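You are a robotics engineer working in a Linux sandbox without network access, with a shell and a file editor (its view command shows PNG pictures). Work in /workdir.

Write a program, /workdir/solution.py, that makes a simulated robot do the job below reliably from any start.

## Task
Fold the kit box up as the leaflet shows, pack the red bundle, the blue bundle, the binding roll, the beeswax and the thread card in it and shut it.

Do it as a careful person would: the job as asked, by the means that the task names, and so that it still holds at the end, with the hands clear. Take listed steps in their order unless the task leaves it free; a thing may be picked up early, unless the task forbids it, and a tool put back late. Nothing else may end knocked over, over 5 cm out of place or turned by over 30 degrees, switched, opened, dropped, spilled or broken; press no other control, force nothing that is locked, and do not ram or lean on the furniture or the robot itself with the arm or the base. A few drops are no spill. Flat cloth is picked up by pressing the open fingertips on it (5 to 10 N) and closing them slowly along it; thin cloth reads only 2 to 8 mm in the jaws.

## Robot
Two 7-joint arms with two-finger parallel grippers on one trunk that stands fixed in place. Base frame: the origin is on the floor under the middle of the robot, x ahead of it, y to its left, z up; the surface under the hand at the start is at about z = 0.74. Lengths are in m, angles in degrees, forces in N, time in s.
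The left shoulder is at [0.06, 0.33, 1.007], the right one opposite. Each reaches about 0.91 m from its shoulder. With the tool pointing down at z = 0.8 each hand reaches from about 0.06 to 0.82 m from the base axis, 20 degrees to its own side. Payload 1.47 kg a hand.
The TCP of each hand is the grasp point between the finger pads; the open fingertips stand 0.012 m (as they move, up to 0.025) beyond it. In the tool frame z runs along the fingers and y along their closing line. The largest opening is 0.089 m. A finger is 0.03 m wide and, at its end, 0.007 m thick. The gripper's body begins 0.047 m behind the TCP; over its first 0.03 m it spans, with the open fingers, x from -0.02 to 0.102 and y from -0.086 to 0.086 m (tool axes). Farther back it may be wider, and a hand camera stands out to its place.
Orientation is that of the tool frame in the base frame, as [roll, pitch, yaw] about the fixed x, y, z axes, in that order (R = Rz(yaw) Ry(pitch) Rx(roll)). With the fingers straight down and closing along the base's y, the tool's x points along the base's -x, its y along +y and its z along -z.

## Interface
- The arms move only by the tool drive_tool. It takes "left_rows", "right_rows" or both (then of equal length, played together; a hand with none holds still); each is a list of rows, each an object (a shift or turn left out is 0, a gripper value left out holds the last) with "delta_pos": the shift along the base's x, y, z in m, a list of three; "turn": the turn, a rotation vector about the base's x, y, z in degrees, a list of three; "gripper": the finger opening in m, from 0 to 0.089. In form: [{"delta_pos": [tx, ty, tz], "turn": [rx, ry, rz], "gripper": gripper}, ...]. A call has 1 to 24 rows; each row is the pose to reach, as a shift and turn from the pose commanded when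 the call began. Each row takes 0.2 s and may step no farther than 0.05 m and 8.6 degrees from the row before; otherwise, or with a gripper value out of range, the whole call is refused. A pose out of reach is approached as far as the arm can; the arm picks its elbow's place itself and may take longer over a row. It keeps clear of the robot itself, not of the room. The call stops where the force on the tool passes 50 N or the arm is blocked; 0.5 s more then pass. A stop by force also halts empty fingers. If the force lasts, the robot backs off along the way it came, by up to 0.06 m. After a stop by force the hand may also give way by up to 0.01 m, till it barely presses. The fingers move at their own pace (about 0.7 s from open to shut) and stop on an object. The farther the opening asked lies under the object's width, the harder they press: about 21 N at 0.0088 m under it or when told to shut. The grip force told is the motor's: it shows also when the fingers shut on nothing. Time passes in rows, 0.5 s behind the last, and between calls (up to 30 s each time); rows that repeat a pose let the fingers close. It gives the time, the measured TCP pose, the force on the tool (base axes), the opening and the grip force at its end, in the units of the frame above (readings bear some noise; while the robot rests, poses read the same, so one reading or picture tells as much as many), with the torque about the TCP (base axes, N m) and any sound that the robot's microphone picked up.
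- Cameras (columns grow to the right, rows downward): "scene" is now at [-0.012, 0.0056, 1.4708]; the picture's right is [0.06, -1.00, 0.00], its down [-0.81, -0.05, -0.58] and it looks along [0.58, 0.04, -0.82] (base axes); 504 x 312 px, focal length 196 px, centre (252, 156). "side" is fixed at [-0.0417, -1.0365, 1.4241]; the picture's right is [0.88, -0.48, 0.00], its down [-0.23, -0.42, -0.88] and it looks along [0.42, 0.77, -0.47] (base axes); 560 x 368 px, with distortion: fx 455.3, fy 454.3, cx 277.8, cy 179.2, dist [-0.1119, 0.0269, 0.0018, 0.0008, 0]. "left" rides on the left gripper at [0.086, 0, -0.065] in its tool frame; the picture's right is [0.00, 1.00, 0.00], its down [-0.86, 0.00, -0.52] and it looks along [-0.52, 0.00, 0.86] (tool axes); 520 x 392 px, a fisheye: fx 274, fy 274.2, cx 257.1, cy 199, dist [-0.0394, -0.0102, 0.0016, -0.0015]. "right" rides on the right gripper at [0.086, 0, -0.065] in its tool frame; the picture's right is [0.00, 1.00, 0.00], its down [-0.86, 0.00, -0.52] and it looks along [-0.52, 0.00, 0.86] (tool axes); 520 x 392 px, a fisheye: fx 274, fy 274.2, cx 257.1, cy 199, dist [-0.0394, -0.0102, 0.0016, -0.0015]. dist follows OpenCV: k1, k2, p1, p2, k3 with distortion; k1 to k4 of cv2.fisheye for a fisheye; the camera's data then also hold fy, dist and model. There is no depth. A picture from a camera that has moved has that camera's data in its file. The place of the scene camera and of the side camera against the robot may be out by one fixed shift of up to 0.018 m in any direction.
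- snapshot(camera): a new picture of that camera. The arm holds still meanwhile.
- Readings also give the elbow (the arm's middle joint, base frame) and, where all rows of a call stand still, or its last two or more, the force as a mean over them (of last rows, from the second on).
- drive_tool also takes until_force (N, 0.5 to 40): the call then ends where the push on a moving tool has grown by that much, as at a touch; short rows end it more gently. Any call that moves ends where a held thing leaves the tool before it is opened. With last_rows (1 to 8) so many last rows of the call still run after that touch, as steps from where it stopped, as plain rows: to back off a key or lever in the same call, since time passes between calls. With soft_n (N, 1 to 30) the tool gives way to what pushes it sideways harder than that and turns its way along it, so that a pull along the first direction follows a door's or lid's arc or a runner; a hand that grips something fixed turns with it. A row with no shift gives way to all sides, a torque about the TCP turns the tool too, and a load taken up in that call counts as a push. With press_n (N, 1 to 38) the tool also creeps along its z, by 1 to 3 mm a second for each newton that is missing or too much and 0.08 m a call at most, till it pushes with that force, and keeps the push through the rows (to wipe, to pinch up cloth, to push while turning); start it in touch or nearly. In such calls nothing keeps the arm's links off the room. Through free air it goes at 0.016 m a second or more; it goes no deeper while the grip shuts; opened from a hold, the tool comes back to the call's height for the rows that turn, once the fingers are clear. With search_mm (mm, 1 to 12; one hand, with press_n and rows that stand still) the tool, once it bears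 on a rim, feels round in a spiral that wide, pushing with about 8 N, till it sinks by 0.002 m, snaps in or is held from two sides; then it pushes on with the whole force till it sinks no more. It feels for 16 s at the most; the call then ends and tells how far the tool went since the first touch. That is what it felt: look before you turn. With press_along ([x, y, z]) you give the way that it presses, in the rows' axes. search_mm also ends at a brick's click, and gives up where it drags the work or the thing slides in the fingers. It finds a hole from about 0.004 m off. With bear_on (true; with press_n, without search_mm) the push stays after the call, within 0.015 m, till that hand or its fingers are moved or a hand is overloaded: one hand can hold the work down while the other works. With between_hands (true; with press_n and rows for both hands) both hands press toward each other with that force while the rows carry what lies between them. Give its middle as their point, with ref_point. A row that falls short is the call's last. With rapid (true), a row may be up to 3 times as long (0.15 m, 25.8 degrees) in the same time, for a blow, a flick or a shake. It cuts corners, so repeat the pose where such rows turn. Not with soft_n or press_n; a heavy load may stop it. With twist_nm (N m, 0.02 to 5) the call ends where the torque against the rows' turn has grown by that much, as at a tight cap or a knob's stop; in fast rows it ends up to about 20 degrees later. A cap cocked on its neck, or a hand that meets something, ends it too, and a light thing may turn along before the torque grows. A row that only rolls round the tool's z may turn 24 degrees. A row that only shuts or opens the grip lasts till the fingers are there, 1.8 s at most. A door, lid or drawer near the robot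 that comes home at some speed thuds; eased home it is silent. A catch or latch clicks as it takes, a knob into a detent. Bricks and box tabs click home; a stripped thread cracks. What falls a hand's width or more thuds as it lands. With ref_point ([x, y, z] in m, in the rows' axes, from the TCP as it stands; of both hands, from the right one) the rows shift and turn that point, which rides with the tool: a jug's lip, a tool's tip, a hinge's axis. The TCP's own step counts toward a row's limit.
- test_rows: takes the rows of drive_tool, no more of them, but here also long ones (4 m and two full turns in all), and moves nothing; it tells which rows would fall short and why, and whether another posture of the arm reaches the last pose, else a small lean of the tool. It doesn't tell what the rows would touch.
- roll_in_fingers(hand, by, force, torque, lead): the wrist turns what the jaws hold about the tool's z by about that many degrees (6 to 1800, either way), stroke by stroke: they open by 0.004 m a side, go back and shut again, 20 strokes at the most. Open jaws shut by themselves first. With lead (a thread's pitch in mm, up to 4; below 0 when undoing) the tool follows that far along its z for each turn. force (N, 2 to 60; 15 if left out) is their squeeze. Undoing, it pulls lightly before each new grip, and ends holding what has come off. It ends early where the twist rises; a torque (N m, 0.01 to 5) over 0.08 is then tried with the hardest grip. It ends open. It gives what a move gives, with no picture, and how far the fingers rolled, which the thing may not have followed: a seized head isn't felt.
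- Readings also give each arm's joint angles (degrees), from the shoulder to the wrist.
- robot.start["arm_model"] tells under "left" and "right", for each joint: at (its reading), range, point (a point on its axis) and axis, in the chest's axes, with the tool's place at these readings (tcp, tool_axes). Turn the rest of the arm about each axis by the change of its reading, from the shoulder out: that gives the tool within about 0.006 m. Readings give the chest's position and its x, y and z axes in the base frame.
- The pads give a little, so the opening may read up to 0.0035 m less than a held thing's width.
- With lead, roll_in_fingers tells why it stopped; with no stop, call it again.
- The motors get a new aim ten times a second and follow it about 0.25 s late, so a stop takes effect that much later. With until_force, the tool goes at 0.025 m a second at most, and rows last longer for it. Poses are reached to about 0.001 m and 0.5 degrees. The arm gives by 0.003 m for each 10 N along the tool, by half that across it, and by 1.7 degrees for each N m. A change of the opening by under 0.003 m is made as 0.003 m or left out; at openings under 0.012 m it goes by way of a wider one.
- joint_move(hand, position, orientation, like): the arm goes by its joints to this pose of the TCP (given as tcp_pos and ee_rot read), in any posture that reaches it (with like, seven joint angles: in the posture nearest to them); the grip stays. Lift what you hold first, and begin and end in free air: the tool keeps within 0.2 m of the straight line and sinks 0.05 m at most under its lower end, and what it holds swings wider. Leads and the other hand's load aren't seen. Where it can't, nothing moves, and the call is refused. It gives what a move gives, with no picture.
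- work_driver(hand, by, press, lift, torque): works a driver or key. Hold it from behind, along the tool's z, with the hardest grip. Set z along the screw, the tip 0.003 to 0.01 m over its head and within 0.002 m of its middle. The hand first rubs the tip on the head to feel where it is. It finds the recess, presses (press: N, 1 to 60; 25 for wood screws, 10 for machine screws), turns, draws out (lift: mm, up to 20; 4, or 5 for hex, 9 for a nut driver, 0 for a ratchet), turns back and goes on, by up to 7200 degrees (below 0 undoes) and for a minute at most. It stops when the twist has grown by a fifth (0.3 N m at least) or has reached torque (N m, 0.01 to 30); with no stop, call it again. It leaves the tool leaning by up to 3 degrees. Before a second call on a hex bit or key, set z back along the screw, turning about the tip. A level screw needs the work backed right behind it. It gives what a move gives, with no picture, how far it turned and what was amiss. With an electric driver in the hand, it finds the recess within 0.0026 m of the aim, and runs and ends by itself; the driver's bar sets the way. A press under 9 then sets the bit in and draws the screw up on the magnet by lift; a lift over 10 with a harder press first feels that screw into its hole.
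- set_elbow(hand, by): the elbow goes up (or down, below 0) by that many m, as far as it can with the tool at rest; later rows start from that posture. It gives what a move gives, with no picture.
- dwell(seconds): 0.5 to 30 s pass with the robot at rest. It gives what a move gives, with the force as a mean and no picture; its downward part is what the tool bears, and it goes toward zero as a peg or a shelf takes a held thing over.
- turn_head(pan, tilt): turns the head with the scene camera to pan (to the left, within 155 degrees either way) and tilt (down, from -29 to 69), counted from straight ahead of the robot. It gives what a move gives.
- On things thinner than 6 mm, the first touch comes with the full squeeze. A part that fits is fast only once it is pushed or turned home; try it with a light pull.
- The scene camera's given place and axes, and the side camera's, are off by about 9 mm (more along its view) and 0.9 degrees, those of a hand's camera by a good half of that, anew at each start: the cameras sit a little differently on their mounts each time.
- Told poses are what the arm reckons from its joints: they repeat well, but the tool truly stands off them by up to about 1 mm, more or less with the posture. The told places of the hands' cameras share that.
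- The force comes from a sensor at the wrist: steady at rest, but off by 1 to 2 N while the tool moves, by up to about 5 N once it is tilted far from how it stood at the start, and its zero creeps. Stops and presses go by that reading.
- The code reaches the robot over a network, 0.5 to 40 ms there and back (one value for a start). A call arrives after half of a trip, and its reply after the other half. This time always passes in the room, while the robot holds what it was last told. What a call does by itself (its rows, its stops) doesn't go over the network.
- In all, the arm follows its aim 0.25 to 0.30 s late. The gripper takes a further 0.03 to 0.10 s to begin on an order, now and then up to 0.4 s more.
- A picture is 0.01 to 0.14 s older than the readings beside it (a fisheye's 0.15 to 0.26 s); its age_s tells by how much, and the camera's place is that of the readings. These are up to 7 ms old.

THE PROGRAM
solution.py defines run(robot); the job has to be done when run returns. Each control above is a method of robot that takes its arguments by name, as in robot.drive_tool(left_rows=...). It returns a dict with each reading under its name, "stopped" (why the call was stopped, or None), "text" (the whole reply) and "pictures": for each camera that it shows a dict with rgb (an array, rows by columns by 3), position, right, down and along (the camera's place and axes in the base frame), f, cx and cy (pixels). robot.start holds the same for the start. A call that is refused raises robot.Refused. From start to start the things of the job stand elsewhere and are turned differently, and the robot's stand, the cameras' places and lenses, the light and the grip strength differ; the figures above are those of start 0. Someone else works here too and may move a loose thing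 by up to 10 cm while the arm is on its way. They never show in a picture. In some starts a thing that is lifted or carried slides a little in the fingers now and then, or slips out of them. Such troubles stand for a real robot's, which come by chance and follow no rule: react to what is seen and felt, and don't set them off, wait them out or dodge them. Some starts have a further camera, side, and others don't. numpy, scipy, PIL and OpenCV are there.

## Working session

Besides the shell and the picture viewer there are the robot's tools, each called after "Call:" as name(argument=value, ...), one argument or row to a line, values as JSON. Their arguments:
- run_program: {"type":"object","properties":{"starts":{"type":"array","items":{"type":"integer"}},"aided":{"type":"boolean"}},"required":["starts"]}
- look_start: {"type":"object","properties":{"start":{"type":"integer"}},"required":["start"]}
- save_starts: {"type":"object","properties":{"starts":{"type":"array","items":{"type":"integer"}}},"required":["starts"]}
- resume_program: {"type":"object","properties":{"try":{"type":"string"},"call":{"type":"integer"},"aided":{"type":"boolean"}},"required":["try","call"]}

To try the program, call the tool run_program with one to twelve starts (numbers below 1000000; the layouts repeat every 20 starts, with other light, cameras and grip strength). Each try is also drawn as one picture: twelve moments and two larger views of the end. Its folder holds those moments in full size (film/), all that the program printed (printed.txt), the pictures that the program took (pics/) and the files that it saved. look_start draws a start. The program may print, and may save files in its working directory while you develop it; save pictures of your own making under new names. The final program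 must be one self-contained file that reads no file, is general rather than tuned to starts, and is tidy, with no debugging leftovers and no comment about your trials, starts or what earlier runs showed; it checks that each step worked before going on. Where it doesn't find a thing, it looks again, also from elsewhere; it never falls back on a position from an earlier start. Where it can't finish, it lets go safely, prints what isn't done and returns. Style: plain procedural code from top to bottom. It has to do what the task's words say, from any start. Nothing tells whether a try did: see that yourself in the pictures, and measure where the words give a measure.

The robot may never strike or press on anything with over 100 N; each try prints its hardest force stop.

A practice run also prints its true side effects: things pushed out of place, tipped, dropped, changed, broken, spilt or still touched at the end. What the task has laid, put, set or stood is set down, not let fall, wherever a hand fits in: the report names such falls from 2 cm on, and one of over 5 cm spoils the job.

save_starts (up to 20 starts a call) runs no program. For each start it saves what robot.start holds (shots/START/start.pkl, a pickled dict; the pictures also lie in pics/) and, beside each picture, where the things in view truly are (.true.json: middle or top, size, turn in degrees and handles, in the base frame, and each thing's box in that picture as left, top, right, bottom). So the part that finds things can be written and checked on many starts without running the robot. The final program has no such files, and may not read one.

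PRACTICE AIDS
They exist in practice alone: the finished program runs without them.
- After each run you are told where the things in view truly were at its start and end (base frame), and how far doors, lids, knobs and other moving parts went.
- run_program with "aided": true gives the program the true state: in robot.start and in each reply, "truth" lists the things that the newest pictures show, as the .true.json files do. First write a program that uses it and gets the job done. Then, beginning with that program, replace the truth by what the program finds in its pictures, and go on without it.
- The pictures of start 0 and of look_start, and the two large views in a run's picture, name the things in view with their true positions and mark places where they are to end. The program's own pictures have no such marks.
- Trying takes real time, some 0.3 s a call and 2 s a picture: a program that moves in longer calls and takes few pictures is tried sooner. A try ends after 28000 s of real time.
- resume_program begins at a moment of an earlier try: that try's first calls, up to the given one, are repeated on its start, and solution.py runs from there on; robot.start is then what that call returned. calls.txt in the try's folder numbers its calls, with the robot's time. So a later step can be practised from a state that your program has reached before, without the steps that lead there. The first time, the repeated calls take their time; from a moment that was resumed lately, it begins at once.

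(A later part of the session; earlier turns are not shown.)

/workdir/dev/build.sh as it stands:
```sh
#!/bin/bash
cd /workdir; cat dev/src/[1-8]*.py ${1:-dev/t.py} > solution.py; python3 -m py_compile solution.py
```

```bash
cd /workdir && cat dev/src/25_things.py dev/src/28_stock.py
```

```text
# ---------------------------------------------------------------- room for the hands
GRIP_HEIGHT = 0.005     # of the fingertips over the underside of a thing that they hold
LOOK_HEIGHT = 0.13
CARRY_HEIGHT = 0.07


def gap_to_rectangle(points, place, turn, size):
    """How far points lie outside a rectangle, seen from above; negative within it."""
    over = abs(spun(points[..., :2] - place, -turn)) - np.array(size) / 2
    return np.linalg.norm(np.maximum(over, 0), axis=-1) + np.minimum(over.max(axis=-1), 0)


def hand_points(pose):
    """Points on the surface of the hand: first the fingertips, then its body and camera."""
    half = pose[6] / 2 + 0.01
    tips = [(x, side * y, 0) for x in (-0.015, 0, 0.015) for y in (half - 0.01, half) for side in (-1, 1)]
    body = [(x, side * min(half + 0.04, 0.086), -up) for x in (-0.03, 0.03) for side in (-1, 1) for up in (0.06, 0.1, 0.15, 0.2)]
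    body += [(x, y, -up) for x in (-0.06, 0.07, 0.11) for y in (-0.03, 0.03) for up in (0.08, 0.12, 0.16, 0.2)]
    axes = tool_frame(pose)[1]
    return pose[:3] + vec(*tips) @ axes.T, pose[:3] + vec(*body) @ axes.T


def gap_to_leaflet(points):
    if table.leaflet is None:
        return np.ones(points.shape[:-1])
    depth = (points[..., :2] - table.leaflet.place) @ toward(table.leaflet.turn) + LEAFLET[0] / 2
    over_slope = ((points[..., 2] - table.top) * LEAFLET[0] - depth * LEAFLET[2]) / math.hypot(LEAFLET[0], LEAFLET[2])
    return np.maximum(gap_to_rectangle(points, table.leaflet.place, table.leaflet.turn, LEAFLET[:2]), over_slope)


def gap_to_things(points, but):
    """How far points lie from all loose things but one, seen from above."""
    gaps = [np.ones(points.shape[:-1])]
    for name, thing in THINGS.items():
        if name != but and thing.place is not None:
            rim = spun(thing.outline, thing.turn)
            normals = (rim + np.roll(rim, 1, axis=0)) / np.linalg.norm(rim + np.roll(rim, 1, axis=0), axis=1, keepdims=True)
            gaps.append(((points[..., None, :2] - thing.place - rim) * normals).sum(axis=-1).max(axis=-1))
    return np.min(gaps, axis=0)


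def gap_to_box(points):
    """How far points lie from the panels that stand up from the table."""
    frames = panel_frames()
    card = np.concatenate([placed(frames[name], part.points * share + part.points.mean(axis=0) * (1 - share))
                           for name, part in PANELS.items() for share in (1, 0.6)])
    card = card[card[:, 2] > table.top + 0.008]
    return cdist(points, np.r_[card, [(0, 0, 0)]]).min(axis=1) - BOARD / 2


def room_for(pose, name):
    """The least clearance that the hand would have in this pose, at the thing of this name."""
    tips, body = hand_points(pose)
    whole = np.r_[tips, tips + 0.04 * -tool_frame(pose)[1][:, 2], body]
    return min(gap_to_things(tips, name).min(), gap_to_leaflet(whole).min() - 0.01, gap_to_box(whole).min(),
               body[:, 2].min() - table.top - 0.022)


def gap_to_work(points):
    """How far points lie from the room that the box and the folding need, on the way to the box's place and there."""
    target = work_place()
    places = np.linspace(np.r_[box.middle, box.turn], np.r_[target, 0], 8)
    return np.min([gap_to_rectangle(points, place[:2] - 0.083 * box.mirror * toward(place[2] + 90), place[2],
                                    vec(0.28, 0.567) + 2 * (0.04 if place[2] == 0 else 0.012)) for place in places], axis=0)


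def work_place():
    """Where to fold the box: square to the table's edge, between that and the leaflet."""
    y = 0.085 * box.mirror
    spare = 0.012 if box.folds["far side"] else 0.0
    x = max(0.47, table.edge + 0.16 + spare)
    far_side = vec(*[(0.165 - spare, y + box.mirror * v, table.top) for v in (0.16, 0, -0.3)])
    while x > table.edge + 0.156 and gap_to_leaflet(far_side + (x, 0, 0)).min() < 0.012:
        x -= 0.002
    return vec(x, y)


def travel(hand, pose, height=None):
    """Go up, across and down to the pose, round the leaflet if that is in the way."""
    height = height or box.headroom
    lift(hand, height)
    square_up(hand)
    here, there = rig.goal[hand], within_reach(hand, raised(pose, height))
    way = [there]
    if min(gap_to_leaflet(np.concatenate(hand_points(p))).min() for p in np.linspace(here, there, 12)[1:-1]) < 0.03:
        way = [np.r_[min(p[0], table.edge + 0.2), p[1:]] for p in (here, there)] + way
    move(hand, way)
    square_up(hand)
    move(hand, [pose])


def retire(hand):
    """Take the hand out of the other one's way."""
    if OUTWARD[hand] * rig.goal[hand][1] < 0.44 or rig.goal[hand][0] > 0.5:
        travel(hand, vec(0.4, 0.46 * OUTWARD[hand], table.top + 0.25, 0, 0, 0, 0), max(box.headroom, 0.15))


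# ---------------------------------------------------------------- handling the loose things

def width_of(thing):
    return 2 * thing.outline[:, 0].max()


def in_box(place):
    """A place on the table, in the box's frame."""
    return (place - box.middle) @ box_axes()


def best_grip(name):
    """The hand and its pose that take the thing by its sides with the most room, upright if possible; or None."""
    thing = THINGS[name]
    options = []
    for hand in HANDS:
        outward = heading(thing.place - SHOULDER[hand])
        for bearing in outward + wrap(thing.turn + 90 + np.arange(0, 360, thing.period) - outward):
            for pitch, roll, spare in product((0, -10, 10, -20, 20, -30, 30), (0, -7, 7), (0.02, 0.008)):
                opening = width_of(thing) + spare
                height = GRIP_HEIGHT + 0.012 * abs(sin(pitch)) + 0.02 * abs(sin(roll))
                pose = np.r_[thing.place, table.top + height, bearing, spun(vec(pitch, roll), bearing), opening]
                cost = (abs(pitch) + abs(roll)) / 2000 + 0.004 * (spare < 0.01) + abs(bearing - outward) / 60000
                cost += abs(bearing - rig.goal[hand][3]) / 90000 + 0.03 * np.linalg.norm(thing.place - SHOULDER[hand])
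                if abs(bearing - outward) < 118 and spare_reach(hand, pose) > 0:
                    options.append((cost, hand, pose, pitch))
    best = -np.inf, None
    for cost, hand, pose, pitch in sorted(options, key=lambda option: option[0]):
        if 0.01 - cost < best[0]:
            break
        room = room_for(pose, name)
        if room > 0.001 and min(room, 0.01) - cost > best[0]:
            best = min(room, 0.01) - cost, (hand, pose, pitch)
    return best[1]


def look_closely(hand, pose, name):
    """Look at a thing from above this pose. Returns whether it still lies where it was thought to."""
    retire(other(hand))
    travel(hand, at_height(pose, LOOK_HEIGHT))
    before = THINGS[name].place
    if not find_thing(look(hand), name, before - 0.16, before + 0.16):
        THINGS[name].place = None
        raise Setback(f"the {name} is not where it was")
    return np.linalg.norm(THINGS[name].place - before) < 0.015


def slide_thing(name, goal):
    """Draw a thing toward a place by pressing the shut fingertips on its top."""
    thing = THINGS[name]
    hand = min(HANDS, key=lambda h: np.linalg.norm(thing.place - SHOULDER[h]))
    outward = heading(thing.place - SHOULDER[hand])

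    def pressing():
        poses = [within_reach(hand, np.r_[thing.place, table.top + thing.height + 0.012, outward + turn, lean, 0])
                 for turn in (0, -50, 50, -100, 100) for lean in ((0, 0), (-15, 0), (0, -15), (0, 15))]
        return max(poses, key=lambda pose: round(min(room_for(pose, name), 0.02), 3))
    look_closely(hand, pressing(), name)
    pose = pressing()
    move(hand, [at_height(pose, 0.07), pose])
    if not touch_down(hand, 0.02, 2.5):
        raise Setback(f"the fingers missed the {name}")
    follow(hand, [moved(rig.goal[hand], goal - thing.place)], 0.006, press_n=5, press_along=[0, 0, -1])
    dev_log("slid", hand)
    thing.place = goal
    lift(hand, LOOK_HEIGHT)
    if not find_thing(look(hand), name, goal - 0.16, goal + 0.16):
        thing.place = None
        raise Setback(f"the {name} is lost from sight")


def holds(hand, name):
    return rig.reading[hand + "_gripper_width"] > width_of(THINGS[name]) - 0.0065


def pick_up(name):
    """Take a thing by its sides. Returns the hand and how far that leans along the fingers' width."""
    thing = THINGS[name]
    for _ in range(8):
        grip = best_grip(name)
        if grip is None:
            slide_thing(name, thing.place + 0.07 * freest_way(name))
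        elif look_closely(grip[0], grip[1], name):
            first, grip = grip, best_grip(name)
            if grip and grip[0] == first[0]:
                break
    else:
        raise Setback(f"there is no way to grip the {name}")
    hand, pose, pitch = grip
    move(hand, [at_height(pose, LOOK_HEIGHT), moved(pose, 0.024 * UP)])
    if touch_down(hand, 0.024, 4.0) and rig.goal[hand][2] > pose[2] + 0.004:
        raise Setback(f"the fingers met something beside the {name}")
    move(hand, [opened(rig.goal[hand], width_of(thing) - 0.01)] * 5)
    dev_log("gripped", hand)
    if not holds(hand, name):
        raise Setback(f"the fingers missed the {name}")
    rig.holding = hand, name
    return hand, pitch


def freest_way(name):
    """The direction in which a thing can be drawn nearer with the most room."""
    thing = THINGS[name]
    shoulder = min(SHOULDER.values(), key=lambda place: np.linalg.norm(thing.place - place))

    def merit(way):
        path = np.c_[thing.place + np.outer((0.03, 0.07), way), [table.top] * 2]
        room = np.minimum.reduce([gap_to_things(path, name), gap_to_leaflet(path), gap_to_box(path), path[:, 0] - table.edge,
                                  path[:, 1] - table.right, table.left - path[:, 1]])
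        return np.minimum(room, 0.1).sum() + 0.04 * way @ toward(heading(shoulder - thing.place))
    return max(toward(np.arange(0, 360, 15)).T, key=merit)


def set_down(hand, name, pose, gently=0.028):
    """Lower what the hand holds from above this pose, the last stretch gently, until it rests, and let go."""
    move(hand, [at_height(pose, rig.goal[hand][2] - table.top), moved(pose, gently * UP)])
    if not holds(hand, name):
        raise Setback(f"the {name} slipped out of the fingers")
    touch_down(hand, gently + 0.006, 3.0)
    dev_log("set", hand)
    if rig.goal[hand][2] > pose[2] + 0.013:
        raise Setback(f"the {name} came down on something")
    rig.holding = None
    move(hand, [opened(rig.goal[hand], width_of(THINGS[name]) + 0.005)] * 3)
    THINGS[name].place, THINGS[name].turn = pose[:2], pose[3] - 90
    lift(hand, 0.08)


def set_aside(hand, name, pitch):
    """Put what the hand holds on a free place of the mat, clear of the work and easy to reach."""
    thing = THINGS[name]
    radius = np.linalg.norm(thing.outline, axis=1).max()
    places = grid((table.edge + 0.03 + radius, table.right + 0.02 + radius), (0.8, table.left - 0.02 - radius), 0.01).reshape(-1, 2)
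    points = np.c_[places, np.full(len(places), table.top)]
    reach = np.linalg.norm(places - SHOULDER[hand], axis=1)
    room = np.minimum.reduce([gap_to_work(points) - 0.012, gap_to_things(points, name) - 0.035, gap_to_leaflet(points) - 0.09]) - radius
    place = places[np.argmax(np.minimum.reduce([room, 0.64 - reach, reach - 0.28, 0 * room]) - 0.02 * np.linalg.norm(places - thing.place, axis=1))]
    bearing = heading(place - SHOULDER[hand])
    pose = np.r_[place, table.top + GRIP_HEIGHT + 0.012 * abs(sin(pitch)), bearing, pitch * toward(bearing), rig.goal[hand][6]]
    travel(hand, at_height(pose, CARRY_HEIGHT), CARRY_HEIGHT)
    set_down(hand, name, pose)


def in_the_way(name):
    thing = THINGS[name]
    return not thing.packed and gap_to_work(thing.place + spun(thing.outline, thing.turn)).min() < 0


def clear_work_room():
    for name in THINGS:
        if in_the_way(name):
            hand, pitch = pick_up(name)
            set_aside(hand, name, pitch)


# ---------------------------------------------------------------- taking stock

def survey(along=0.0, across=0.0):
    """Pictures of the whole table from both hands; the arguments shift the places that they are taken from."""
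    views = []
    stations = [{hand: vec(0.5 + along, 0.07 + across + out * side, table.top + 0.26, -90 * side, 0, lean * side, 0)
                 for hand, side in OUTWARD.items()} for out, lean in ((0.38, -3), (0.17, 8))]
    for hand in HANDS:
        if table.edge is not None:
            travel(hand, stations[0][hand], max(box.headroom, 0.15))
    for station in stations:
        move_both(station)
        views += look(*HANDS)
        for hand in HANDS:
            square_up(hand)
    return views


def find_things(views):
    """Find all that is not yet packed, looking again from elsewhere for what does not show."""
    missing = [name for name, thing in THINGS.items() if not thing.packed]
    for offset in ((-0.08, 0.08), (0.06, -0.08), (0.0, 0.16), None):
        missing = [name for name in missing if not find_thing(views, name, (0, -1), (2, 1), 1.05)]
        if not missing:
            return
        if offset:
            views = survey(*offset)
    raise Setback("not to be found: " + ", ".join(missing))


def study_blank():
    """Find the flat blank, feel the table's height and learn from the blank how the cameras sit."""
    views = survey()
    find_table(views)
    find_leaflet(views)
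    box.mirror, box.turn = 1, 0.0
    search_box(views, np.arange(0, 360, 4))
    if abs(box.turn) > 90:
        box.mirror, box.turn = -1, wrap(box.turn + 180)
    box.front_hand, box.lid_hand = HANDS[::box.mirror]
    if sum(outline_agreement(views)) < 20:
        raise Setback("the blank is not to be found")
    near = []
    centre, axis = at(vec(0, -0.083, 0), 0)[:2], toward(box.turn + 90)
    for bearing, height in ((-90, 0.13), (80, 0.13), (0, 0.17)):
        move_both({hand: np.r_[centre + 0.16 * side * axis, table.top + height, bearing * side, 0, 4 * side, 0] for hand, side in OUTWARD.items()})
        near += look(*HANDS)
    move(box.front_hand, [at(vec(0, 0.06, 0.02), 0, (0, 4))])
    if not touch_down(box.front_hand, 0.035):
        raise Setback("there is no table under the blank")
    table.top = rig.goal[box.front_hand][2] - BOARD
    lift(box.front_hand, box.headroom)
    if not fit_box(views + near, calibrate=True):
        raise Setback("the pictures of the blank do not agree")
    find_table(views)
    find_leaflet(views)
    find_things(views)


def locate(*hands):
    """Fit the box's place to new pictures from where the hands are."""
    views = look(*hands or HANDS)
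    if not fit_box(views):
        raise Setback("the box does not lie as expected")
    return views


def recognise_box(views):
    """Fit the box and its folds to pictures that show all of it, searching for it if it has moved."""
    for search in (False, True):
        if search:
            search_box(views, np.arange(-40, 41, 4))
        guess_folds(views)
        if fit_box(views, [name for name, angle in box.folds.items() if angle and name not in box.hidden and not ("ear" in name and angle > 75)]):
            top = max(placed(frame, PANELS[name].rim)[:, 2].max() for name, frame in panel_frames().items())
            box.headroom = max(0.12, top - table.top + 0.04)
            return
    raise Setback("the box is lost from sight")


def inspect():
    """Look the whole box over from two places above it, and note anything that has been moved into the way."""
    height = max(box.headroom, 0.18)
    views = []
    for go, u, v in ((bring_both, -0.05, -0.05), (move_both, 0.05, 0.0)):
        go({box.front_hand: at(vec(u, v, height), -90, (0, 6)), box.lid_hand: at(vec(u - 0.02, v - 0.33, height), 0, (-10, -6))})
        views += look(*HANDS)
    recognise_box(views)
    box.guesses = []
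    for name, thing in THINGS.items():
        if not thing.packed:
            find_thing(views[2:], name, box.middle - (0.22, 0.42), box.middle + (0.22, 0.42), 1.45)


def take_stock():
    """Find the box and all things anew."""
    views = survey()
    recognise_box(views)
    find_things(views)
    if box.guesses:
        inspect()


def slide_box(slack=1.0):
    """Slide the box to its place with the fingertips of both hands, if it is off by more than `slack` times what is usual."""
    def poses(height):
        return {hand: at(np.r_[place, height], -90 * own_side(hand), vec(0, 5 * own_side(hand)), 0.06) for hand, place in spots.items()}
    target = work_place()
    for _ in range(5):
        if (abs(np.r_[target - box.middle, box.turn]) < slack * vec(0.005, 0.02, 2.0)).all() and box.middle[0] > table.edge + 0.153:
            return
        slack = 1.0
        spots = {box.front_hand: vec(0, 0.03 if box.folds["inner wall"] else 0.16), box.lid_hand: vec(0, -0.26)}
        for place in spots.values():
            while at(np.r_[place, 0], 0)[0] < table.edge + 0.055 and place[0] < 0.06:
                place[0] += 0.01
        bring_both(poses(box.headroom))
        locate()
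        move_both(poses(0.009))
        for hand in HANDS:
            tare(hand)
        play({hand: [rig.goal[hand]] * 6 for hand in HANDS}, press_n=10, press_along=[0, 0, -1])
        start = np.r_[box.middle, box.turn]
        change = np.r_[target, 0] - start
        change += 0.4 * np.clip(change, -vec(0.03, 0.03, 8), vec(0.03, 0.03, 8))
        ways = {hand: [] for hand in HANDS}
        count = math.ceil((np.linalg.norm(change[:2]) + 0.005 * abs(change[2])) / 0.006) + 1
        for place in np.linspace(start, start + change, count + 1)[1:]:
            box.middle, box.turn = place[:2], place[2]
            for hand in HANDS:
                ways[hand].append(within_reach(hand, poses(rig.goal[hand][2] - table.top)[hand]))
        play(ways, press_n=10, press_along=[0, 0, -1])
        play({hand: [at_height(rig.goal[hand], height) for height in (0.02, 0.05)] for hand in HANDS})
        move_both(poses(0.18))
        views = look(*HANDS)
        search_box(views, np.arange(-16, 17, 2))
        recognise_box(views)
    raise Setback("the box does not slide to its place")
```

```bash
cd /workdir && cat dev/src/30_fold.py dev/src/40_pack.py dev/src/50_run.py dev/src/80_dev.py
```

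```text
# ---------------------------------------------------------------- folding
SPRING_BACK = 0.59      # a crease comes to rest at about this share of the angle that it was folded to


def hold(holder, place, lean, push, pusher_pose):
    """Bring both hands over their work and pin the card to the table with the holder's fingertips."""
    def pinning(height):
        return at(np.r_[place, height], -90 * own_side(holder), lean)
    bring_both({holder: pinning(0.12), other(holder): at_height(pusher_pose, 0.12)})
    locate()
    move(holder, [pinning(0.12), pinning(0.06), pinning(0.012)], step=0.02)
    tare(holder)
    bear_down(holder, push)


def edge_pose(edge, out, bearing, lean, opening=0.0):
    """The pose that has the leading edge of the fingertips at `edge`, the hand leaning along `out`."""
    half = FINGER + opening / 2
    return at(edge + half * np.r_[cos(lean) * out, -sin(lean)], bearing, lean * out, opening)


def on_panel(hinge, out, radius, angle, proud=0.0):
    """A point of a panel that lay along `out` and is folded by `angle`, `proud` of its middle plane on the outer side."""
    return np.r_[hinge + out * (radius * cos(angle) + proud * sin(angle)),
                 BOARD / 2 + radius * sin(angle) - proud * cos(angle)]


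def pry_up(hand, name, hinge, length, bearing, push=17.0):
    """Raise a flat panel by pressing on its cut edge and carrying that edge along its arc."""
    out = PANELS[name].out[:2]
    inward = -in_base(out)
    press = dict(press_n=push, press_along=inward.tolist())
    beside = edge_pose(np.r_[hinge + out * (length + 0.008), 0.012], out, bearing, -0.5)
    move(hand, [raised(beside, rig.goal[hand][2] - table.top), beside])
    if not touch_down(hand, 0.02):
        raise Setback("there is no table beside the card")
    shift(hand, 0.002 * inward - 0.005 * UP)
    ease = 0.0
    for _ in range(6):
        play({hand: [moved(rig.goal[hand], ease * UP)] * 3}, **press)
        beyond = (rig.goal[hand][:3] - beside[:3]) @ inward - 0.008
        pushing, bearing_down = -force(hand) @ inward, force(hand)[2]
        dev_log("preload", hand)
        if beyond > 0.014 or pushing > 0.85 * push and bearing_down < 6:
            break
        # While the fingertip bears hard on the table, friction there takes the push that is meant for the card.
        ease = np.clip((bearing_down - 3) * 0.0006, 0, 0.005) * (pushing > 0.5 * push)
    if beyond > 0.014 or pushing < 0.7 * push:
        raise Setback(f"the finger missed the edge of the {name}")
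    box.middle = box.middle + inward[:2] * (beyond - 0.002)
    unload = bearing_down * 0.0005 * UP
    play({hand: [moved(rig.goal[hand], unload + length * (inward * (1 - cos(a)) + UP * sin(a))) for a in (0, 2, 5, 8, 12, 16, 20, 24)]}, **press)
    dev_log("lifted", hand)
    if -force(hand) @ inward < 0.4 * push:
        raise Setback(f"the finger slipped off the {name}")
    start = math.degrees(math.asin(np.clip((rig.goal[hand][2] - table.top) / length, 0, 1)))
    way = [moved(rig.goal[hand], length * (inward * (cos(start) - cos(a)) + UP * (sin(a) - sin(start)))) for a in np.linspace(start, 60, 8)[1:]]
    move(hand, way + way[-1:] * 2)
    dev_log("pried", hand)
    move(hand, [moved(way[k], -inward * gap) for k, gap in ((5, 0.005), (3, 0.012), (2, 0.022), (2, 0.022))])
    rig.goal[hand] = measured(hand)
    box.folds[name] = 31.0


def overfold(hand, hinge, out, length, bearing, angle):
    """Push a raised panel over to `angle` and hold it there, so that it springs back to upright."""
    def pose(a):
        edge = on_panel(hinge, out, length - np.interp(a, (30, 70), (0, 0.007)), a, BOARD / 2) - UP * np.interp(a, (30, 70), (0.013, 0))
        return raised(edge_pose(edge, out, bearing, np.interp(a, (30, 110), (2, 20))), 0.005)
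    outside = moved(pose(20), in_base(out) * 0.016)
    move(hand, [at_height(outside, rig.goal[hand][2] - table.top), outside])
    tare(hand)
    move(hand, [pose(a) for a in np.linspace(20, angle, 23)])
    wait(8)
    dev_log("overfolded", hand); dev_angles(hand)
    move(hand, [pose(a) for a in np.linspace(angle, 95, 5)] + [moved(pose(95), in_base(out) * 0.015 + 0.02 * UP)])


def fold_up(name, pusher, hinge, length, bearing, holding, angle, least, ears=()):
    """Crease a panel to `angle`, or farther until it rests at `least`; the other hand holds the card as `holding` says."""
    out = PANELS[name].out[:2]
    for _ in range(4):
        if box.folds[name] >= least:
            return
        hold(other(pusher), *holding, 32, edge_pose(np.r_[hinge + out * length, 0], out, bearing, 0))
        box.guesses = [{name: rest} | dict.fromkeys(ears, bend * (rest > 70)) for rest in range(0, 106, 6) for bend in (-8, -22)[:1 + bool(ears)]]
        if box.folds[name] < 15:
            pry_up(pusher, name, hinge, length, bearing)
        overfold(pusher, hinge, out, length, bearing, angle)
        inspect()
        if box.folds[name] > least - 20:
            angle = min(angle + (least + 3 - box.folds[name]) / SPRING_BACK, 166)
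    raise Setback(f"the {name} does not stay up")


def fold_side(side):
    pusher = box.front_hand if side > 0 else box.lid_hand
    own = own_side(pusher)
    fold_up(SIDES[side] + " side", pusher, vec(side * 0.0915, -own * 0.004), 0.0485, -90 * own,
            (vec(-side * 0.028, -own * 0.012), vec(-14 * side, -16 * own)), 153, 83, [SIDES[side] + " front ear", SIDES[side] + " back ear"])


def fold_wing(side):
    fold_up(SIDES[side] + " wing", box.lid_hand, vec(side * 0.087, -0.24), 0.0385, 90,
            (vec(-side * 0.028, -0.228), vec(-14 * side, 16)), 158, 86)


def fold_flap():
    fold_up("flap", box.lid_hand, vec(0, -0.3276), 0.0385, 0, (vec(0, -0.19), vec(0, 20)), 112, 50)


def fold_ears(end, angle=155):
    """Sweep the two ears at one end in round their hinges on the side walls."""
    hand, bearing = (box.front_hand if end > 0 else box.lid_hand), -90 * end

    def pose(a, gap=0.0):
        along, inward = vec(-side * sin(a), end * cos(a)), vec(-side * cos(a), -end * sin(a))
        half = 0.015 * abs(inward @ toward(bearing)) + FINGER * abs(inward @ toward(bearing + 90))
        return at(np.r_[vec(side * 0.093, end * 0.0932) + 0.038 * along - inward * (half + BOARD / 2 + gap), 0.012], bearing, -10 * inward)
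    ears = {side: f"{word} {'front' if end > 0 else 'back'} ear" for side, word in SIDES.items()}
    for _ in range(3):
        unfolded = {side: name for side, name in ears.items() if box.folds[name] < 75}
        if not unfolded:
            return
        hold(other(hand), vec(0, -0.05 * end), vec(0, -20 * end), 15, at(vec(0, 0.2 * end, 0), bearing))
        box.guesses = [dict(zip(unfolded.values(), rests)) for rests in product((90, -8, -22), repeat=len(unfolded))]
        for side in unfolded:
            travel(hand, pose(-30, 0.008), 0.07)
            tare(hand)
            move(hand, [pose(a) for a in np.linspace(-22, angle, 20)])
            wait(5)
            dev_log("ear", hand); dev_angles(hand)
            move(hand, [pose(angle - 20), at_height(pose(angle - 50), 0.03), at_height(pose(angle - 70), 0.07)])
        inspect()
    raise Setback("the ears do not stay in")


def press_tabs_home():
    """With the rolled wall pinched, press on its top with the other hand and draw it down until both tabs click."""
    hand, presser = box.front_hand, box.lid_hand
    travel(presser, at(vec(-0.06, 0.093, 0.064), 90, (-28, 0)), 0.075)
    tare(presser)
    for push in (10, 20, 30):
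        ease = (force(presser) - in_base(vec(0, 3))) * vec(0.0003, 0.0003, 0)
        play({presser: [moved(rig.goal[presser], ease)] * 8}, press_n=push, press_along=in_base(vec(-0.1, -0.3, -1)).tolist(), bear_on=True)
    dev_log('press', presser); dev_log('', hand); dev_angles(hand)
    for _ in range(7):
        move(hand, [moved(rig.goal[hand], -0.003 * UP)] * 3)
        dev_log('drag', hand)
        if rig.clicks >= 2:
            break
    dev_angles(hand)
    rig.goal[hand] = moved(measured(hand), 0.001 * UP)
    for gap in (0.0, 0.0135, 0.0, 0.0135, 0.0):
        move(hand, [opened(rig.goal[hand], gap)] * 4)
    if rig.clicks < 2:
        raise Setback("the front wall's tabs did not click home")


def roll_front():
    """Raise the front wall, roll the inner wall over the ears and press its tabs into the floor's slots."""
    hand, holder = box.front_hand, box.lid_hand
    out, hinge = vec(0, 1), vec(0, 0.0966)
    lean, opening = 25, 0.042

    def pushing(v, z, gap=opening):
        return edge_pose(vec(0.04, v, z), out, 0, lean, gap)

    def raising(a):
        bend, reach, drop = (np.interp(a, (0, 15, 40), values) for values in ((31, 50, 52), (0.0467, 0.043, 0.037), (0.011, 0.007, 0)))
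        top = on_panel(hinge, out, 0.0547, a)
        return pushing(top[1] + reach * cos(a + bend), top[2] + reach * sin(a + bend) - drop, np.interp(a, (25, 80), (0, opening)))

    def squeezing(a):
        tilt = lean * (1 - a / 90)
        inner = vec(0.0899 - 0.030 * cos(a) - 0.0015 * sin(a), 0.0515 - 0.030 * sin(a) + 0.0015 * cos(a))
        gap = (0.0985 - inner[0]) / cos(tilt)
        return at(np.r_[0.04, inner + gap / 2 * vec(cos(tilt), -sin(tilt))], 0, (0, tilt), gap)
    if "wall top" in box.hidden:
        return
    hold(holder, vec(0, -0.05), vec(0, -20), 32, at(vec(0, 0.21, 0), 0))
    box.guesses = [dict(zip(FRONT, rests)) for rests in ((0, 0, 0), (0, 0, 31), (25, 5, 35), (52, 5, 45), (52, 28, 71), (90, 90, 90))]
    if box.folds["inner wall"] < 15:
        pry_up(hand, "inner wall", vec(0, 0.148), 0.05, 0)
    lift(hand, 0.12)
    locate(hand)
    way = [raising(a) for a in (0, 2, 4, 7, 10, 15, *np.linspace(20, 90, 12))]
    outside = moved(way[0], in_base(out) * 0.015)
    move(hand, [at_height(outside, 0.1), outside])
    tare(hand)
    move(hand, way)
    dev_log('up', hand); dev_angles(hand)
    try:
        move(hand, [pushing(0.0966 - 0.040 * sin(a) + 0.0015 * cos(a), 0.0495 + 0.040 * cos(a) + 0.0015 * sin(a)) for a in np.linspace(55, 90, 5)])
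        move(hand, [squeezing(a) for a in np.linspace(3, 90, 24)])
        move(hand, [opened(squeezing(90), 0.0)] * 8)
        dev_log('squeezed', hand); dev_angles(hand)
        press_tabs_home()
    finally:
        follow(hand, [opened(measured(hand), 0.03 if rig.clicks >= 2 else 0.08)] * 5)
    dev_log('seated', hand); dev_log('', holder); dev_angles(hand)
    move(holder, [moved(measured(holder), in_base(by)) for by in (vec(0, 0, 0.012), vec(0, -0.05, 0.02), vec(0, -0.15, 0.07))])
    lift(hand, 0.12)
    box.folds.update(dict.fromkeys(FRONT, 90.0))
    box.hidden.update(FRONT[1:])
    box.guesses = []
    inspect()


def swing_lid(down_to):
    """Take the lid by its flap, swing it up until the back wall stands, and let it go at the angle `down_to`."""
    hand, holder = box.lid_hand, box.front_hand
    out, hinge = vec(0, -1), vec(0, -0.0966)
    bundle = THINGS["blue bundle"]

    def pinning(above):
        return at(vec(-0.015, -0.007, BOARD + bundle.height * bundle.packed + above), 0, (0, 20))

    def straddling(above):
        crease = placed(panel_frames()["flap"], vec(0, -PANELS["flap"].crease))
        return at(vec(0, in_box(crease[:2])[1] - 0.005, crease[2] - table.top + above), 0, opening=0.05)

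    def gripping(a, opening=0.0):
        lean = min(a * 0.6, 35)
        return at(on_panel(hinge, out, 0.231, a) + 0.012 * vec(0, sin(lean), cos(lean)), 0, (0, lean), opening)
    bring_both({holder: pinning(0.12), hand: straddling(0.12)})
    locate()
    first = math.degrees(math.asin(np.clip((straddling(0)[2] - table.top - BOARD) / 0.231, 0, 1)))
    move_both({holder: pinning(0.05), hand: straddling(0.05)}, {holder: pinning(0.01), hand: straddling(0.012)})
    tare(holder)
    bear_down(holder, 12)
    tare(hand)
    move(hand, [gripping(first, 0.02)] + [gripping(first)] * 5)
    dev_log('grip', hand)
    if rig.reading[hand + "_gripper_width"] < 0.001:
        raise Setback("the fingers missed the flap")
    box.headroom = 0.26
    box.guesses = [{"back wall": rest, "lid": 0.1} for rest in range(1, 60, 4)]
    move(hand, [gripping(a) for a in (*np.arange(first + 2, 90, 3), 91)])
    wait(8)
    dev_log('raise', hand); dev_angles('scene')
    move(hand, [gripping(a) for a in np.linspace(88, down_to, round((88 - down_to) / 3) + 1)])
    if not down_to:
        wait(8)
    dev_log('lowered', hand); dev_angles('scene')
    move(hand, [gripping(down_to, 0.05)] * 4)
    shift(hand, -0.06 * tool_frame(rig.goal[hand])[1][:, 2])
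    inspect()


def shut_lid():
    hand, tucker = box.lid_hand, box.front_hand
    out, hinge = vec(0, -1), vec(0, -0.0966)
    lean, opening = 35, 0.07

    def on_lid(a, radius):
        root = on_panel(hinge, out, 0.048, min(a, 90))
        return on_panel(root[:2], out, radius, a, BOARD / 2) + UP * (root[2] - BOARD / 2)

    def pushing(a):
        slope = max(a, 90 - lean)
        inset = np.interp(a, (125, 160), (0.02, 0.118))
        tilt = lean - max(0, a - 160)
        gap = np.interp(a, (90, 120), (0, opening))
        contact = on_lid(a, 0.183) + inset * vec(0, cos(slope), -sin(slope))
        return edge_pose(contact + FINGER * vec(0, cos(tilt), sin(tilt)) * np.clip((a - 135) / 20, 0, 1), out, 0, tilt, gap)

    def tucking(a, bend, radius=0.02):
        root = on_lid(a, 0.183) + vec(0, sin(a), cos(a)) * BOARD / 2
        return edge_pose(on_panel(root[:2], out, radius, a + bend, BOARD / 2) + UP * (root[2] - BOARD / 2), -out, 0, 25)

    def behind():
        return moved(pushing(20), in_base(out) * 0.02)

    def pinning(height):
        return edge_pose(vec(0, 0.09, height), -out, 0, 30)
    if box.folds["back wall"] < 22:
        swing_lid(55)
    bring_both({tucker: pinning(0.16), hand: at_height(behind(), 0.25)})
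    locate()
    move_both({tucker: pinning(0.066), hand: behind()})
    tare(tucker)
    play({tucker: [rig.goal[tucker]] * 10}, press_n=15, press_along=in_base(vec(0, -0.15, -1)).tolist(), bear_on=True)
    dev_log('pinned', tucker)
    if rig.goal[tucker][2] < table.top + 0.04:
        shift(tucker, -0.05 * tool_frame(rig.goal[tucker])[1][:, 2])
        raise Setback("the fingers slid off the front wall")
    box.headroom = 0.28
    box.hidden.update(set(PANELS) - {"back wall", "lid"})
    box.guesses = [{"back wall": wall, "lid": lid, "flap": flap} for wall, lid, flap in
                   ((90, 92, 88), (88, 82, 80), (85, 72, 70), (75, 60, 60), (58, 45, 60), (52, 36, 60), (45, 27, 60), (38, 12, 60), (32, 1, 60))]
    tare(hand)
    move(hand, [pushing(a) for a in np.arange(20, 139, 3)])
    dev_log('shut', hand); dev_angles('scene', tucker)
    move(tucker, [moved(rig.goal[tucker], in_base(vec(0, 0.006, 0.015))), edge_pose(vec(0, 0.15, 0.08), -out, 0, 25)])
    move(hand, [pushing(a) for a in np.arange(140, 161, 2)])
    dev_log('shut 160', hand); dev_angles('scene', tucker)
    move(tucker, [moved(tucking(160, 35), in_base(vec(0, 0.01, 0.01)))])
    tare(tucker)
    move(tucker, [tucking(160, b) for b in np.arange(35, 116, 5)])
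    dev_log('tuck', tucker); dev_log('   ', hand); dev_angles('scene', tucker)
    angles = np.arange(161, 171)
    play({tucker: [tucking(a, 115 - (a - 160) * 0.5) for a in angles], hand: [pushing(a) for a in angles]})
    dev_log('down', tucker); dev_log('   ', hand); dev_angles('scene', tucker)
    move(tucker, [moved(rig.goal[tucker], in_base(by)) for by in (vec(0, 0.03, 0.005), vec(0, 0.06, 0.05))])
    move(hand, [pushing(a) for a in np.arange(171, 183)])
    wait(10)
    dev_log('shut', hand); dev_angles('scene', tucker)
    move(hand, [moved(rig.goal[hand], in_base(by)) for by in (vec(0, -0.001, 0.008), vec(0, -0.006, 0.03))])
    inspect()
    if box.folds["back wall"] + box.folds["lid"] < 174:
        raise Setback("the lid does not stay shut")


# ---------------------------------------------------------------- packing
# Each thing's place in the box and the direction in which the fingers hold it there.
SLOTS = {
    "red bundle": (0.044, -0.041, 0),
    "blue bundle": (-0.033, -0.008, 90),
    "binding roll": (-0.040, -0.062, 0),
    "beeswax": (0.042, 0.046, 90),
    "thread card": (-0.039, 0.051, 0),
}


def pack(name):
    """Carry a thing to its place in the box, set it down there and see that it lies inside."""
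    thing = THINGS[name]
    hand, pitch = pick_up(name)
    while pitch:
        set_aside(hand, name, pitch)
        hand, pitch = pick_up(name)

    def slot(height):
        u, v, closing = SLOTS[name]
        poses = [at(vec(u, v, height), closing + turn, opening=rig.goal[hand][6]) for turn in (-90, 90)]
        return min(poses, key=lambda pose: abs(wrap(pose[3] - heading(pose[:2] - SHOULDER[hand]))))
    travel(hand, slot(CARRY_HEIGHT), CARRY_HEIGHT)
    set_down(hand, name, slot(BOARD + GRIP_HEIGHT), 0.055)
    lift(hand, LOOK_HEIGHT)
    if not find_thing(look(hand), name, box.middle - 0.09, box.middle + 0.09, 1.0):
        raise Setback(f"the {name} is not to be seen in the box")
    dev_lies(name)
    thing.packed = True


# ---------------------------------------------------------------- the job

def begin(robot):
    """Take over the robot as it stands."""
    rig.robot, rig.reading, rig.clicks, rig.holding = robot, robot.start, 0, None
    rig.tare = {hand: np.zeros(3) for hand in HANDS}
    rig.mount = {hand: np.zeros(6) for hand in HANDS}
    rig.balance = {hand: (np.zeros(2), 115.0) for hand in HANDS}
    rig.goal = {hand: vec(0, 0, 0, 0, 0, 0, robot.start[hand + "_gripper_width"]) for hand in HANDS}
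    for hand in HANDS:
        pose = measured(hand)
        by_wrist = heading(pose[:2] - SHOULDER[hand]) + OUTWARD[hand] * robot.start[hand + "_joint angles"][6]
        pose[3] = by_wrist + wrap(pose[3] - by_wrist)
        rig.goal[hand] = pose
    table.top, table.edge, table.leaflet = 0.74, None, None
    box.middle, box.folds, box.headroom = vec(0.5, 0.0), dict.fromkeys(PANELS, 0.0), 0.12
    box.guesses, box.hidden = [], set()
    for thing in THINGS.values():
        thing.place, thing.turn, thing.packed = None, 0.0, False


def let_go():
    """Set down what a hand holds, free the fingers and raise both hands."""
    for hand in HANDS:
        rig.goal[hand] = measured(hand)
    if rig.holding and holds(*rig.holding):
        set_aside(*rig.holding, 0)
    rig.holding = None
    for hand in HANDS:
        follow(hand, [opened(rig.goal[hand], max(rig.goal[hand][6], 0.02))] * 3)
        lift(hand, box.headroom)


def carry_out(what, step):
    """Do one step of the job, taking stock and trying again after a setback. Returns whether it got done."""
    for attempt in range(5):
        try:
            if attempt:
                let_go()
            if attempt and step != study_blank:
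                take_stock()
            if step != study_blank and not box.folds["back wall"]:
                clear_work_room()
                slide_box(3.0 if box.folds["far side"] and not attempt else 1.0)
            step()
            return True
        except (Setback, rig.robot.Refused) as trouble:
            print(f"{what}: {trouble}")
            dev_trouble()
    return False


STEPS = [
    ("finding the blank", study_blank),
    ("the far side", lambda: fold_side(1)),
    ("the near side", lambda: fold_side(-1)),
    ("the back ears", lambda: fold_ears(-1)),
    ("the front ears", lambda: fold_ears(1)),
    ("the front wall", roll_front),
    ("the far wing", lambda: fold_wing(1)),
    ("the near wing", lambda: fold_wing(-1)),
    ("the flap", fold_flap),
    ("the back wall", lambda: swing_lid(0)),
    *((f"packing the {name}", lambda name=name: pack(name)) for name in THINGS),
    ("shutting the lid", shut_lid),
]


import pickle, copy, traceback, time as _time
np.set_printoptions(precision=4, suppress=True, linewidth=200)
TRUTH = {}; NOW = {}; DATA = []; MARKS = []; FITS = []; LAST = {}
def dev_name(n):
    n = n[8:].replace('lid flap', 'flap').replace('lid wing', 'wing')
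    far, near = ('left', 'right') if getattr(box, 'mirror', 1) > 0 else ('right', 'left')
    return n.replace(far, 'far').replace(near, 'near')
def dev_truth(reply):
    now = {t['name']: t for t in reply.get('truth') or []}
    TRUTH.update(now); return now
def dev_log(tag, hand):
    p = measured(hand); A = box_axes(); f = force(hand)
    print(f"   {tag} t={rig.reading['time']} {hand[0]}", np.round(np.r_[A.T @ (p[:2] - box.middle), p[2] - table.top] * 1000, 1), 'F', np.round(np.r_[A.T @ f[:2], f[2]], 1), rig.reading[hand + '_gripper_width'], dev_sound())
def dev_sound():
    return ' '.join(l for l in rig.reading['text'].split('\n') if any(w in l for w in ('sound', 'click', 'thud', 'heard')))
def dev_changed():
    out = {}
    for n, v in TRUTH.items():
        if 'now' in v and n.startswith('kit') and abs(v['now'] - LAST.get(n, 0)) > 1.0: LAST[n] = out[dev_name(n)] = v['now']
    return out or ''
def dev_angles(*cams):
    if not TRUTH or not DEV_ANGLES: return
    for c in cams or ('scene',): dev_truth(rig.robot.snapshot(camera=c))
    e = in_box(vec(*TRUTH['kit box']['centre'][:2])) * 1000
    print('      true', dev_changed(), f'BOX {np.round(e)}' if abs(e).max() > 5 else '')
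DEV_ANGLES = True
def dev_why(why):
    if 'as much as was asked' not in why:
        print('   !!', rig.reading['time'], why[:100], [l[:300] for l in rig.reading['text'].split('\n') if 'out of reach' in l])
def dev_lies(name):
    t = TRUTH.get(name)
    if t: print('   lies off slot', np.round((in_box(vec(*t['centre'][:2])) - SLOTS[name][:2]) * 1000, 1), round(t['centre'][2], 3))
JOINTS = []
def dev_joints(): JOINTS.append((rig.reading['time'], MARKS[-1]['k'], *(np.r_[rig.reading[h + '_joint angles'], rig.reading[h + '_elbow'], rig.reading[h + '_tcp_pos']] for h in HANDS)))
def dev_elbow(hand, before):
    p = measured(hand) - rig.goal[hand]
    if abs(before[2]) > 50 or abs(rig.reading[hand + '_joint angles'][2]) > 20 or np.linalg.norm(p[:3]) > 0.003 or rig.reading['stopped']: print('   elbow', rig.reading['time'], hand, np.round(before[:3]), '->', np.round(rig.reading[hand + '_joint angles'][:3]), np.round(p[:3] * 1000, 1), rig.reading['stopped'] or '')
def dev_refused(r): print('   !! refused', rig.reading['time'], str(r)[:200])
def dev_state():
    return copy.deepcopy(dict(box=vars(box), table=vars(table), rig={k: v for k, v in vars(rig).items() if k not in ('robot', 'reading')}, things={n: (t.place, t.turn, t.packed) for n, t in THINGS.items()}))
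def dev_restore(s):
    vars(box).update(s['box']); vars(table).update(s['table']); vars(rig).update(s['rig'])
    for n, t in THINGS.items(): t.place, t.turn, t.packed = s['things'][n]
def dev_shot(hand):
    r = rig.robot.snapshot(camera=hand); dev_truth(r)
    DATA.append(dict(hand=hand, view=r['pictures'][hand], truth=r.get('truth'), time=rig.reading['time'], state=dev_state(), step=MARKS[-1]['step'] if MARKS else ''))
    return r['pictures'][hand]
def dev_fit(m, right, wrong, loose):
    FITS.append((len(m), float(np.median(abs(m)))))
    b = TRUTH.get('kit box'); e = ''
    if b: e = f"err {np.round((box.middle - b['centre'][:2]) * 1000, 1)} {wrap(box.turn - b['yaw'], 180):.1f}"
    if hasattr(rig, 'robot'): print(f"   fit#{len(DATA) - 1} {right}/{wrong} {FITS[-1][1]:.2f}px at {np.round(box.middle, 3)} {box.turn:.1f} {e}", dev_folds(loose), dev_changed())
def dev_folds(loose):
    true = {dev_name(n): v['now'] for n, v in TRUTH.items() if 'now' in v and n.startswith('kit')}
    return ' '.join(f"{''.join(w[0] for w in n.split())}={box.folds[n]:.0f}({true.get(n, 999):.0f})" for n in loose)
def dev_spot(name, score, place, turn, sure):
    if sure == 1.45 and not (score > sure and np.linalg.norm(place - THINGS[name].place) > 0.01): return
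    t = TRUTH.get(name); e = ''
    if t: e = f"err {np.round((place - t['centre'][:2]) * 1000, 1)} {wrap(turn - t['yaw'], min(90, THINGS[name].period / (2 if name == 'beeswax' else 1))):.0f}"
    if hasattr(rig, 'robot'): print(f"   spot#{len(DATA) - 1} {name} {score:.2f} {np.round(place, 3)} {e}", '' if score > sure else 'NO')
def dev_run(robot, first=0, last=99, state=None):
    begin(robot)
    if state: dev_restore(pickle.loads(bytes.fromhex(state)))
    t0 = _time.time()
    import sys; out = sys.stdout; sys.stdout = open('log.txt', 'w')
    try:
        for k, (what, step) in list(enumerate(STEPS))[first:last + 1]:
            MARKS.append(dict(k=k, step=what, time=rig.reading['time'], state=dev_state()))
            print(f"{k} {what} t={rig.reading['time']} real={_time.time() - t0:.0f}")
            if not carry_out(what, step): break
    except Exception:
        print('\n'.join(l[:150] for l in traceback.format_exc().split('\n')[-12:] if '^^' not in l and '~~' not in l))
    finally:
        MARKS.append(dict(k=-1, step='end', time=rig.reading['time'], state=dev_state()))
        print('end', rig.reading['time'], f'real={_time.time() - t0:.0f}')
        pickle.dump(dict(data=DATA, truth=TRUTH, marks=MARKS, joints=JOINTS), open('data.pkl', 'wb'))
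        sys.stdout.close(); sys.stdout = out
DEV_TROUBLES = [4]
def dev_trouble():
    print('      at', [f'{f.name}:{f.lineno}' for f in traceback.extract_tb(__import__('sys').exc_info()[2])][1:], rig.reading['time'])
    DEV_TROUBLES[0] -= 1
    if DEV_TROUBLES[0] < 0: raise RuntimeError('enough')
```

```bash
cd /workdir && echo 'def run(robot): dev_run(robot)' > dev/t.py && sed -i 's/box.folds\["lid"\] < 174/box.folds["lid"] < 170/' dev/src/30_fold.py && dev/build.sh && cat dev/s.sh dev/l.sh && nproc && free -g && df -h /workdir | tail -1
```

```text
#!/bin/bash
# s.sh RUN : short summary of troubles
for d in /workdir/runs/$1*; do echo "== $(basename $d) $(grep -E '^[0-9]+ ' $d/log.txt | tail -1 | cut -c1-40) | $(tail -1 $d/log.txt)"; grep -E '^[a-z].*: |^ +at \[|!!|Error|slip t=' $d/log.txt | grep -v "left the tool\|enough" | sed -E 's/ +/ /g; s/'"'"'//g' | cut -c1-${2:-170}; done
#!/bin/bash
# l.sh RUN [from-regex] [grep -v pattern]
for d in /workdir/runs/$1*; do echo "== $(basename $d)"; sed -n "/${2:-.}/,\$p" $d/log.txt | grep -v -E "${3:-XXXX}" | sed -E 's/ +/ /g; s/\[ /[/g; s/ \]/]/g; s/'"'"'//g' | cut -c1-${4:-190}; done
2
               total        used        free      shared  buff/cache   available
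Mem:               3           0           3           0           0           3
Swap:              0           0           0
/dev/vda        252G  3.9G   78G   5% /
```

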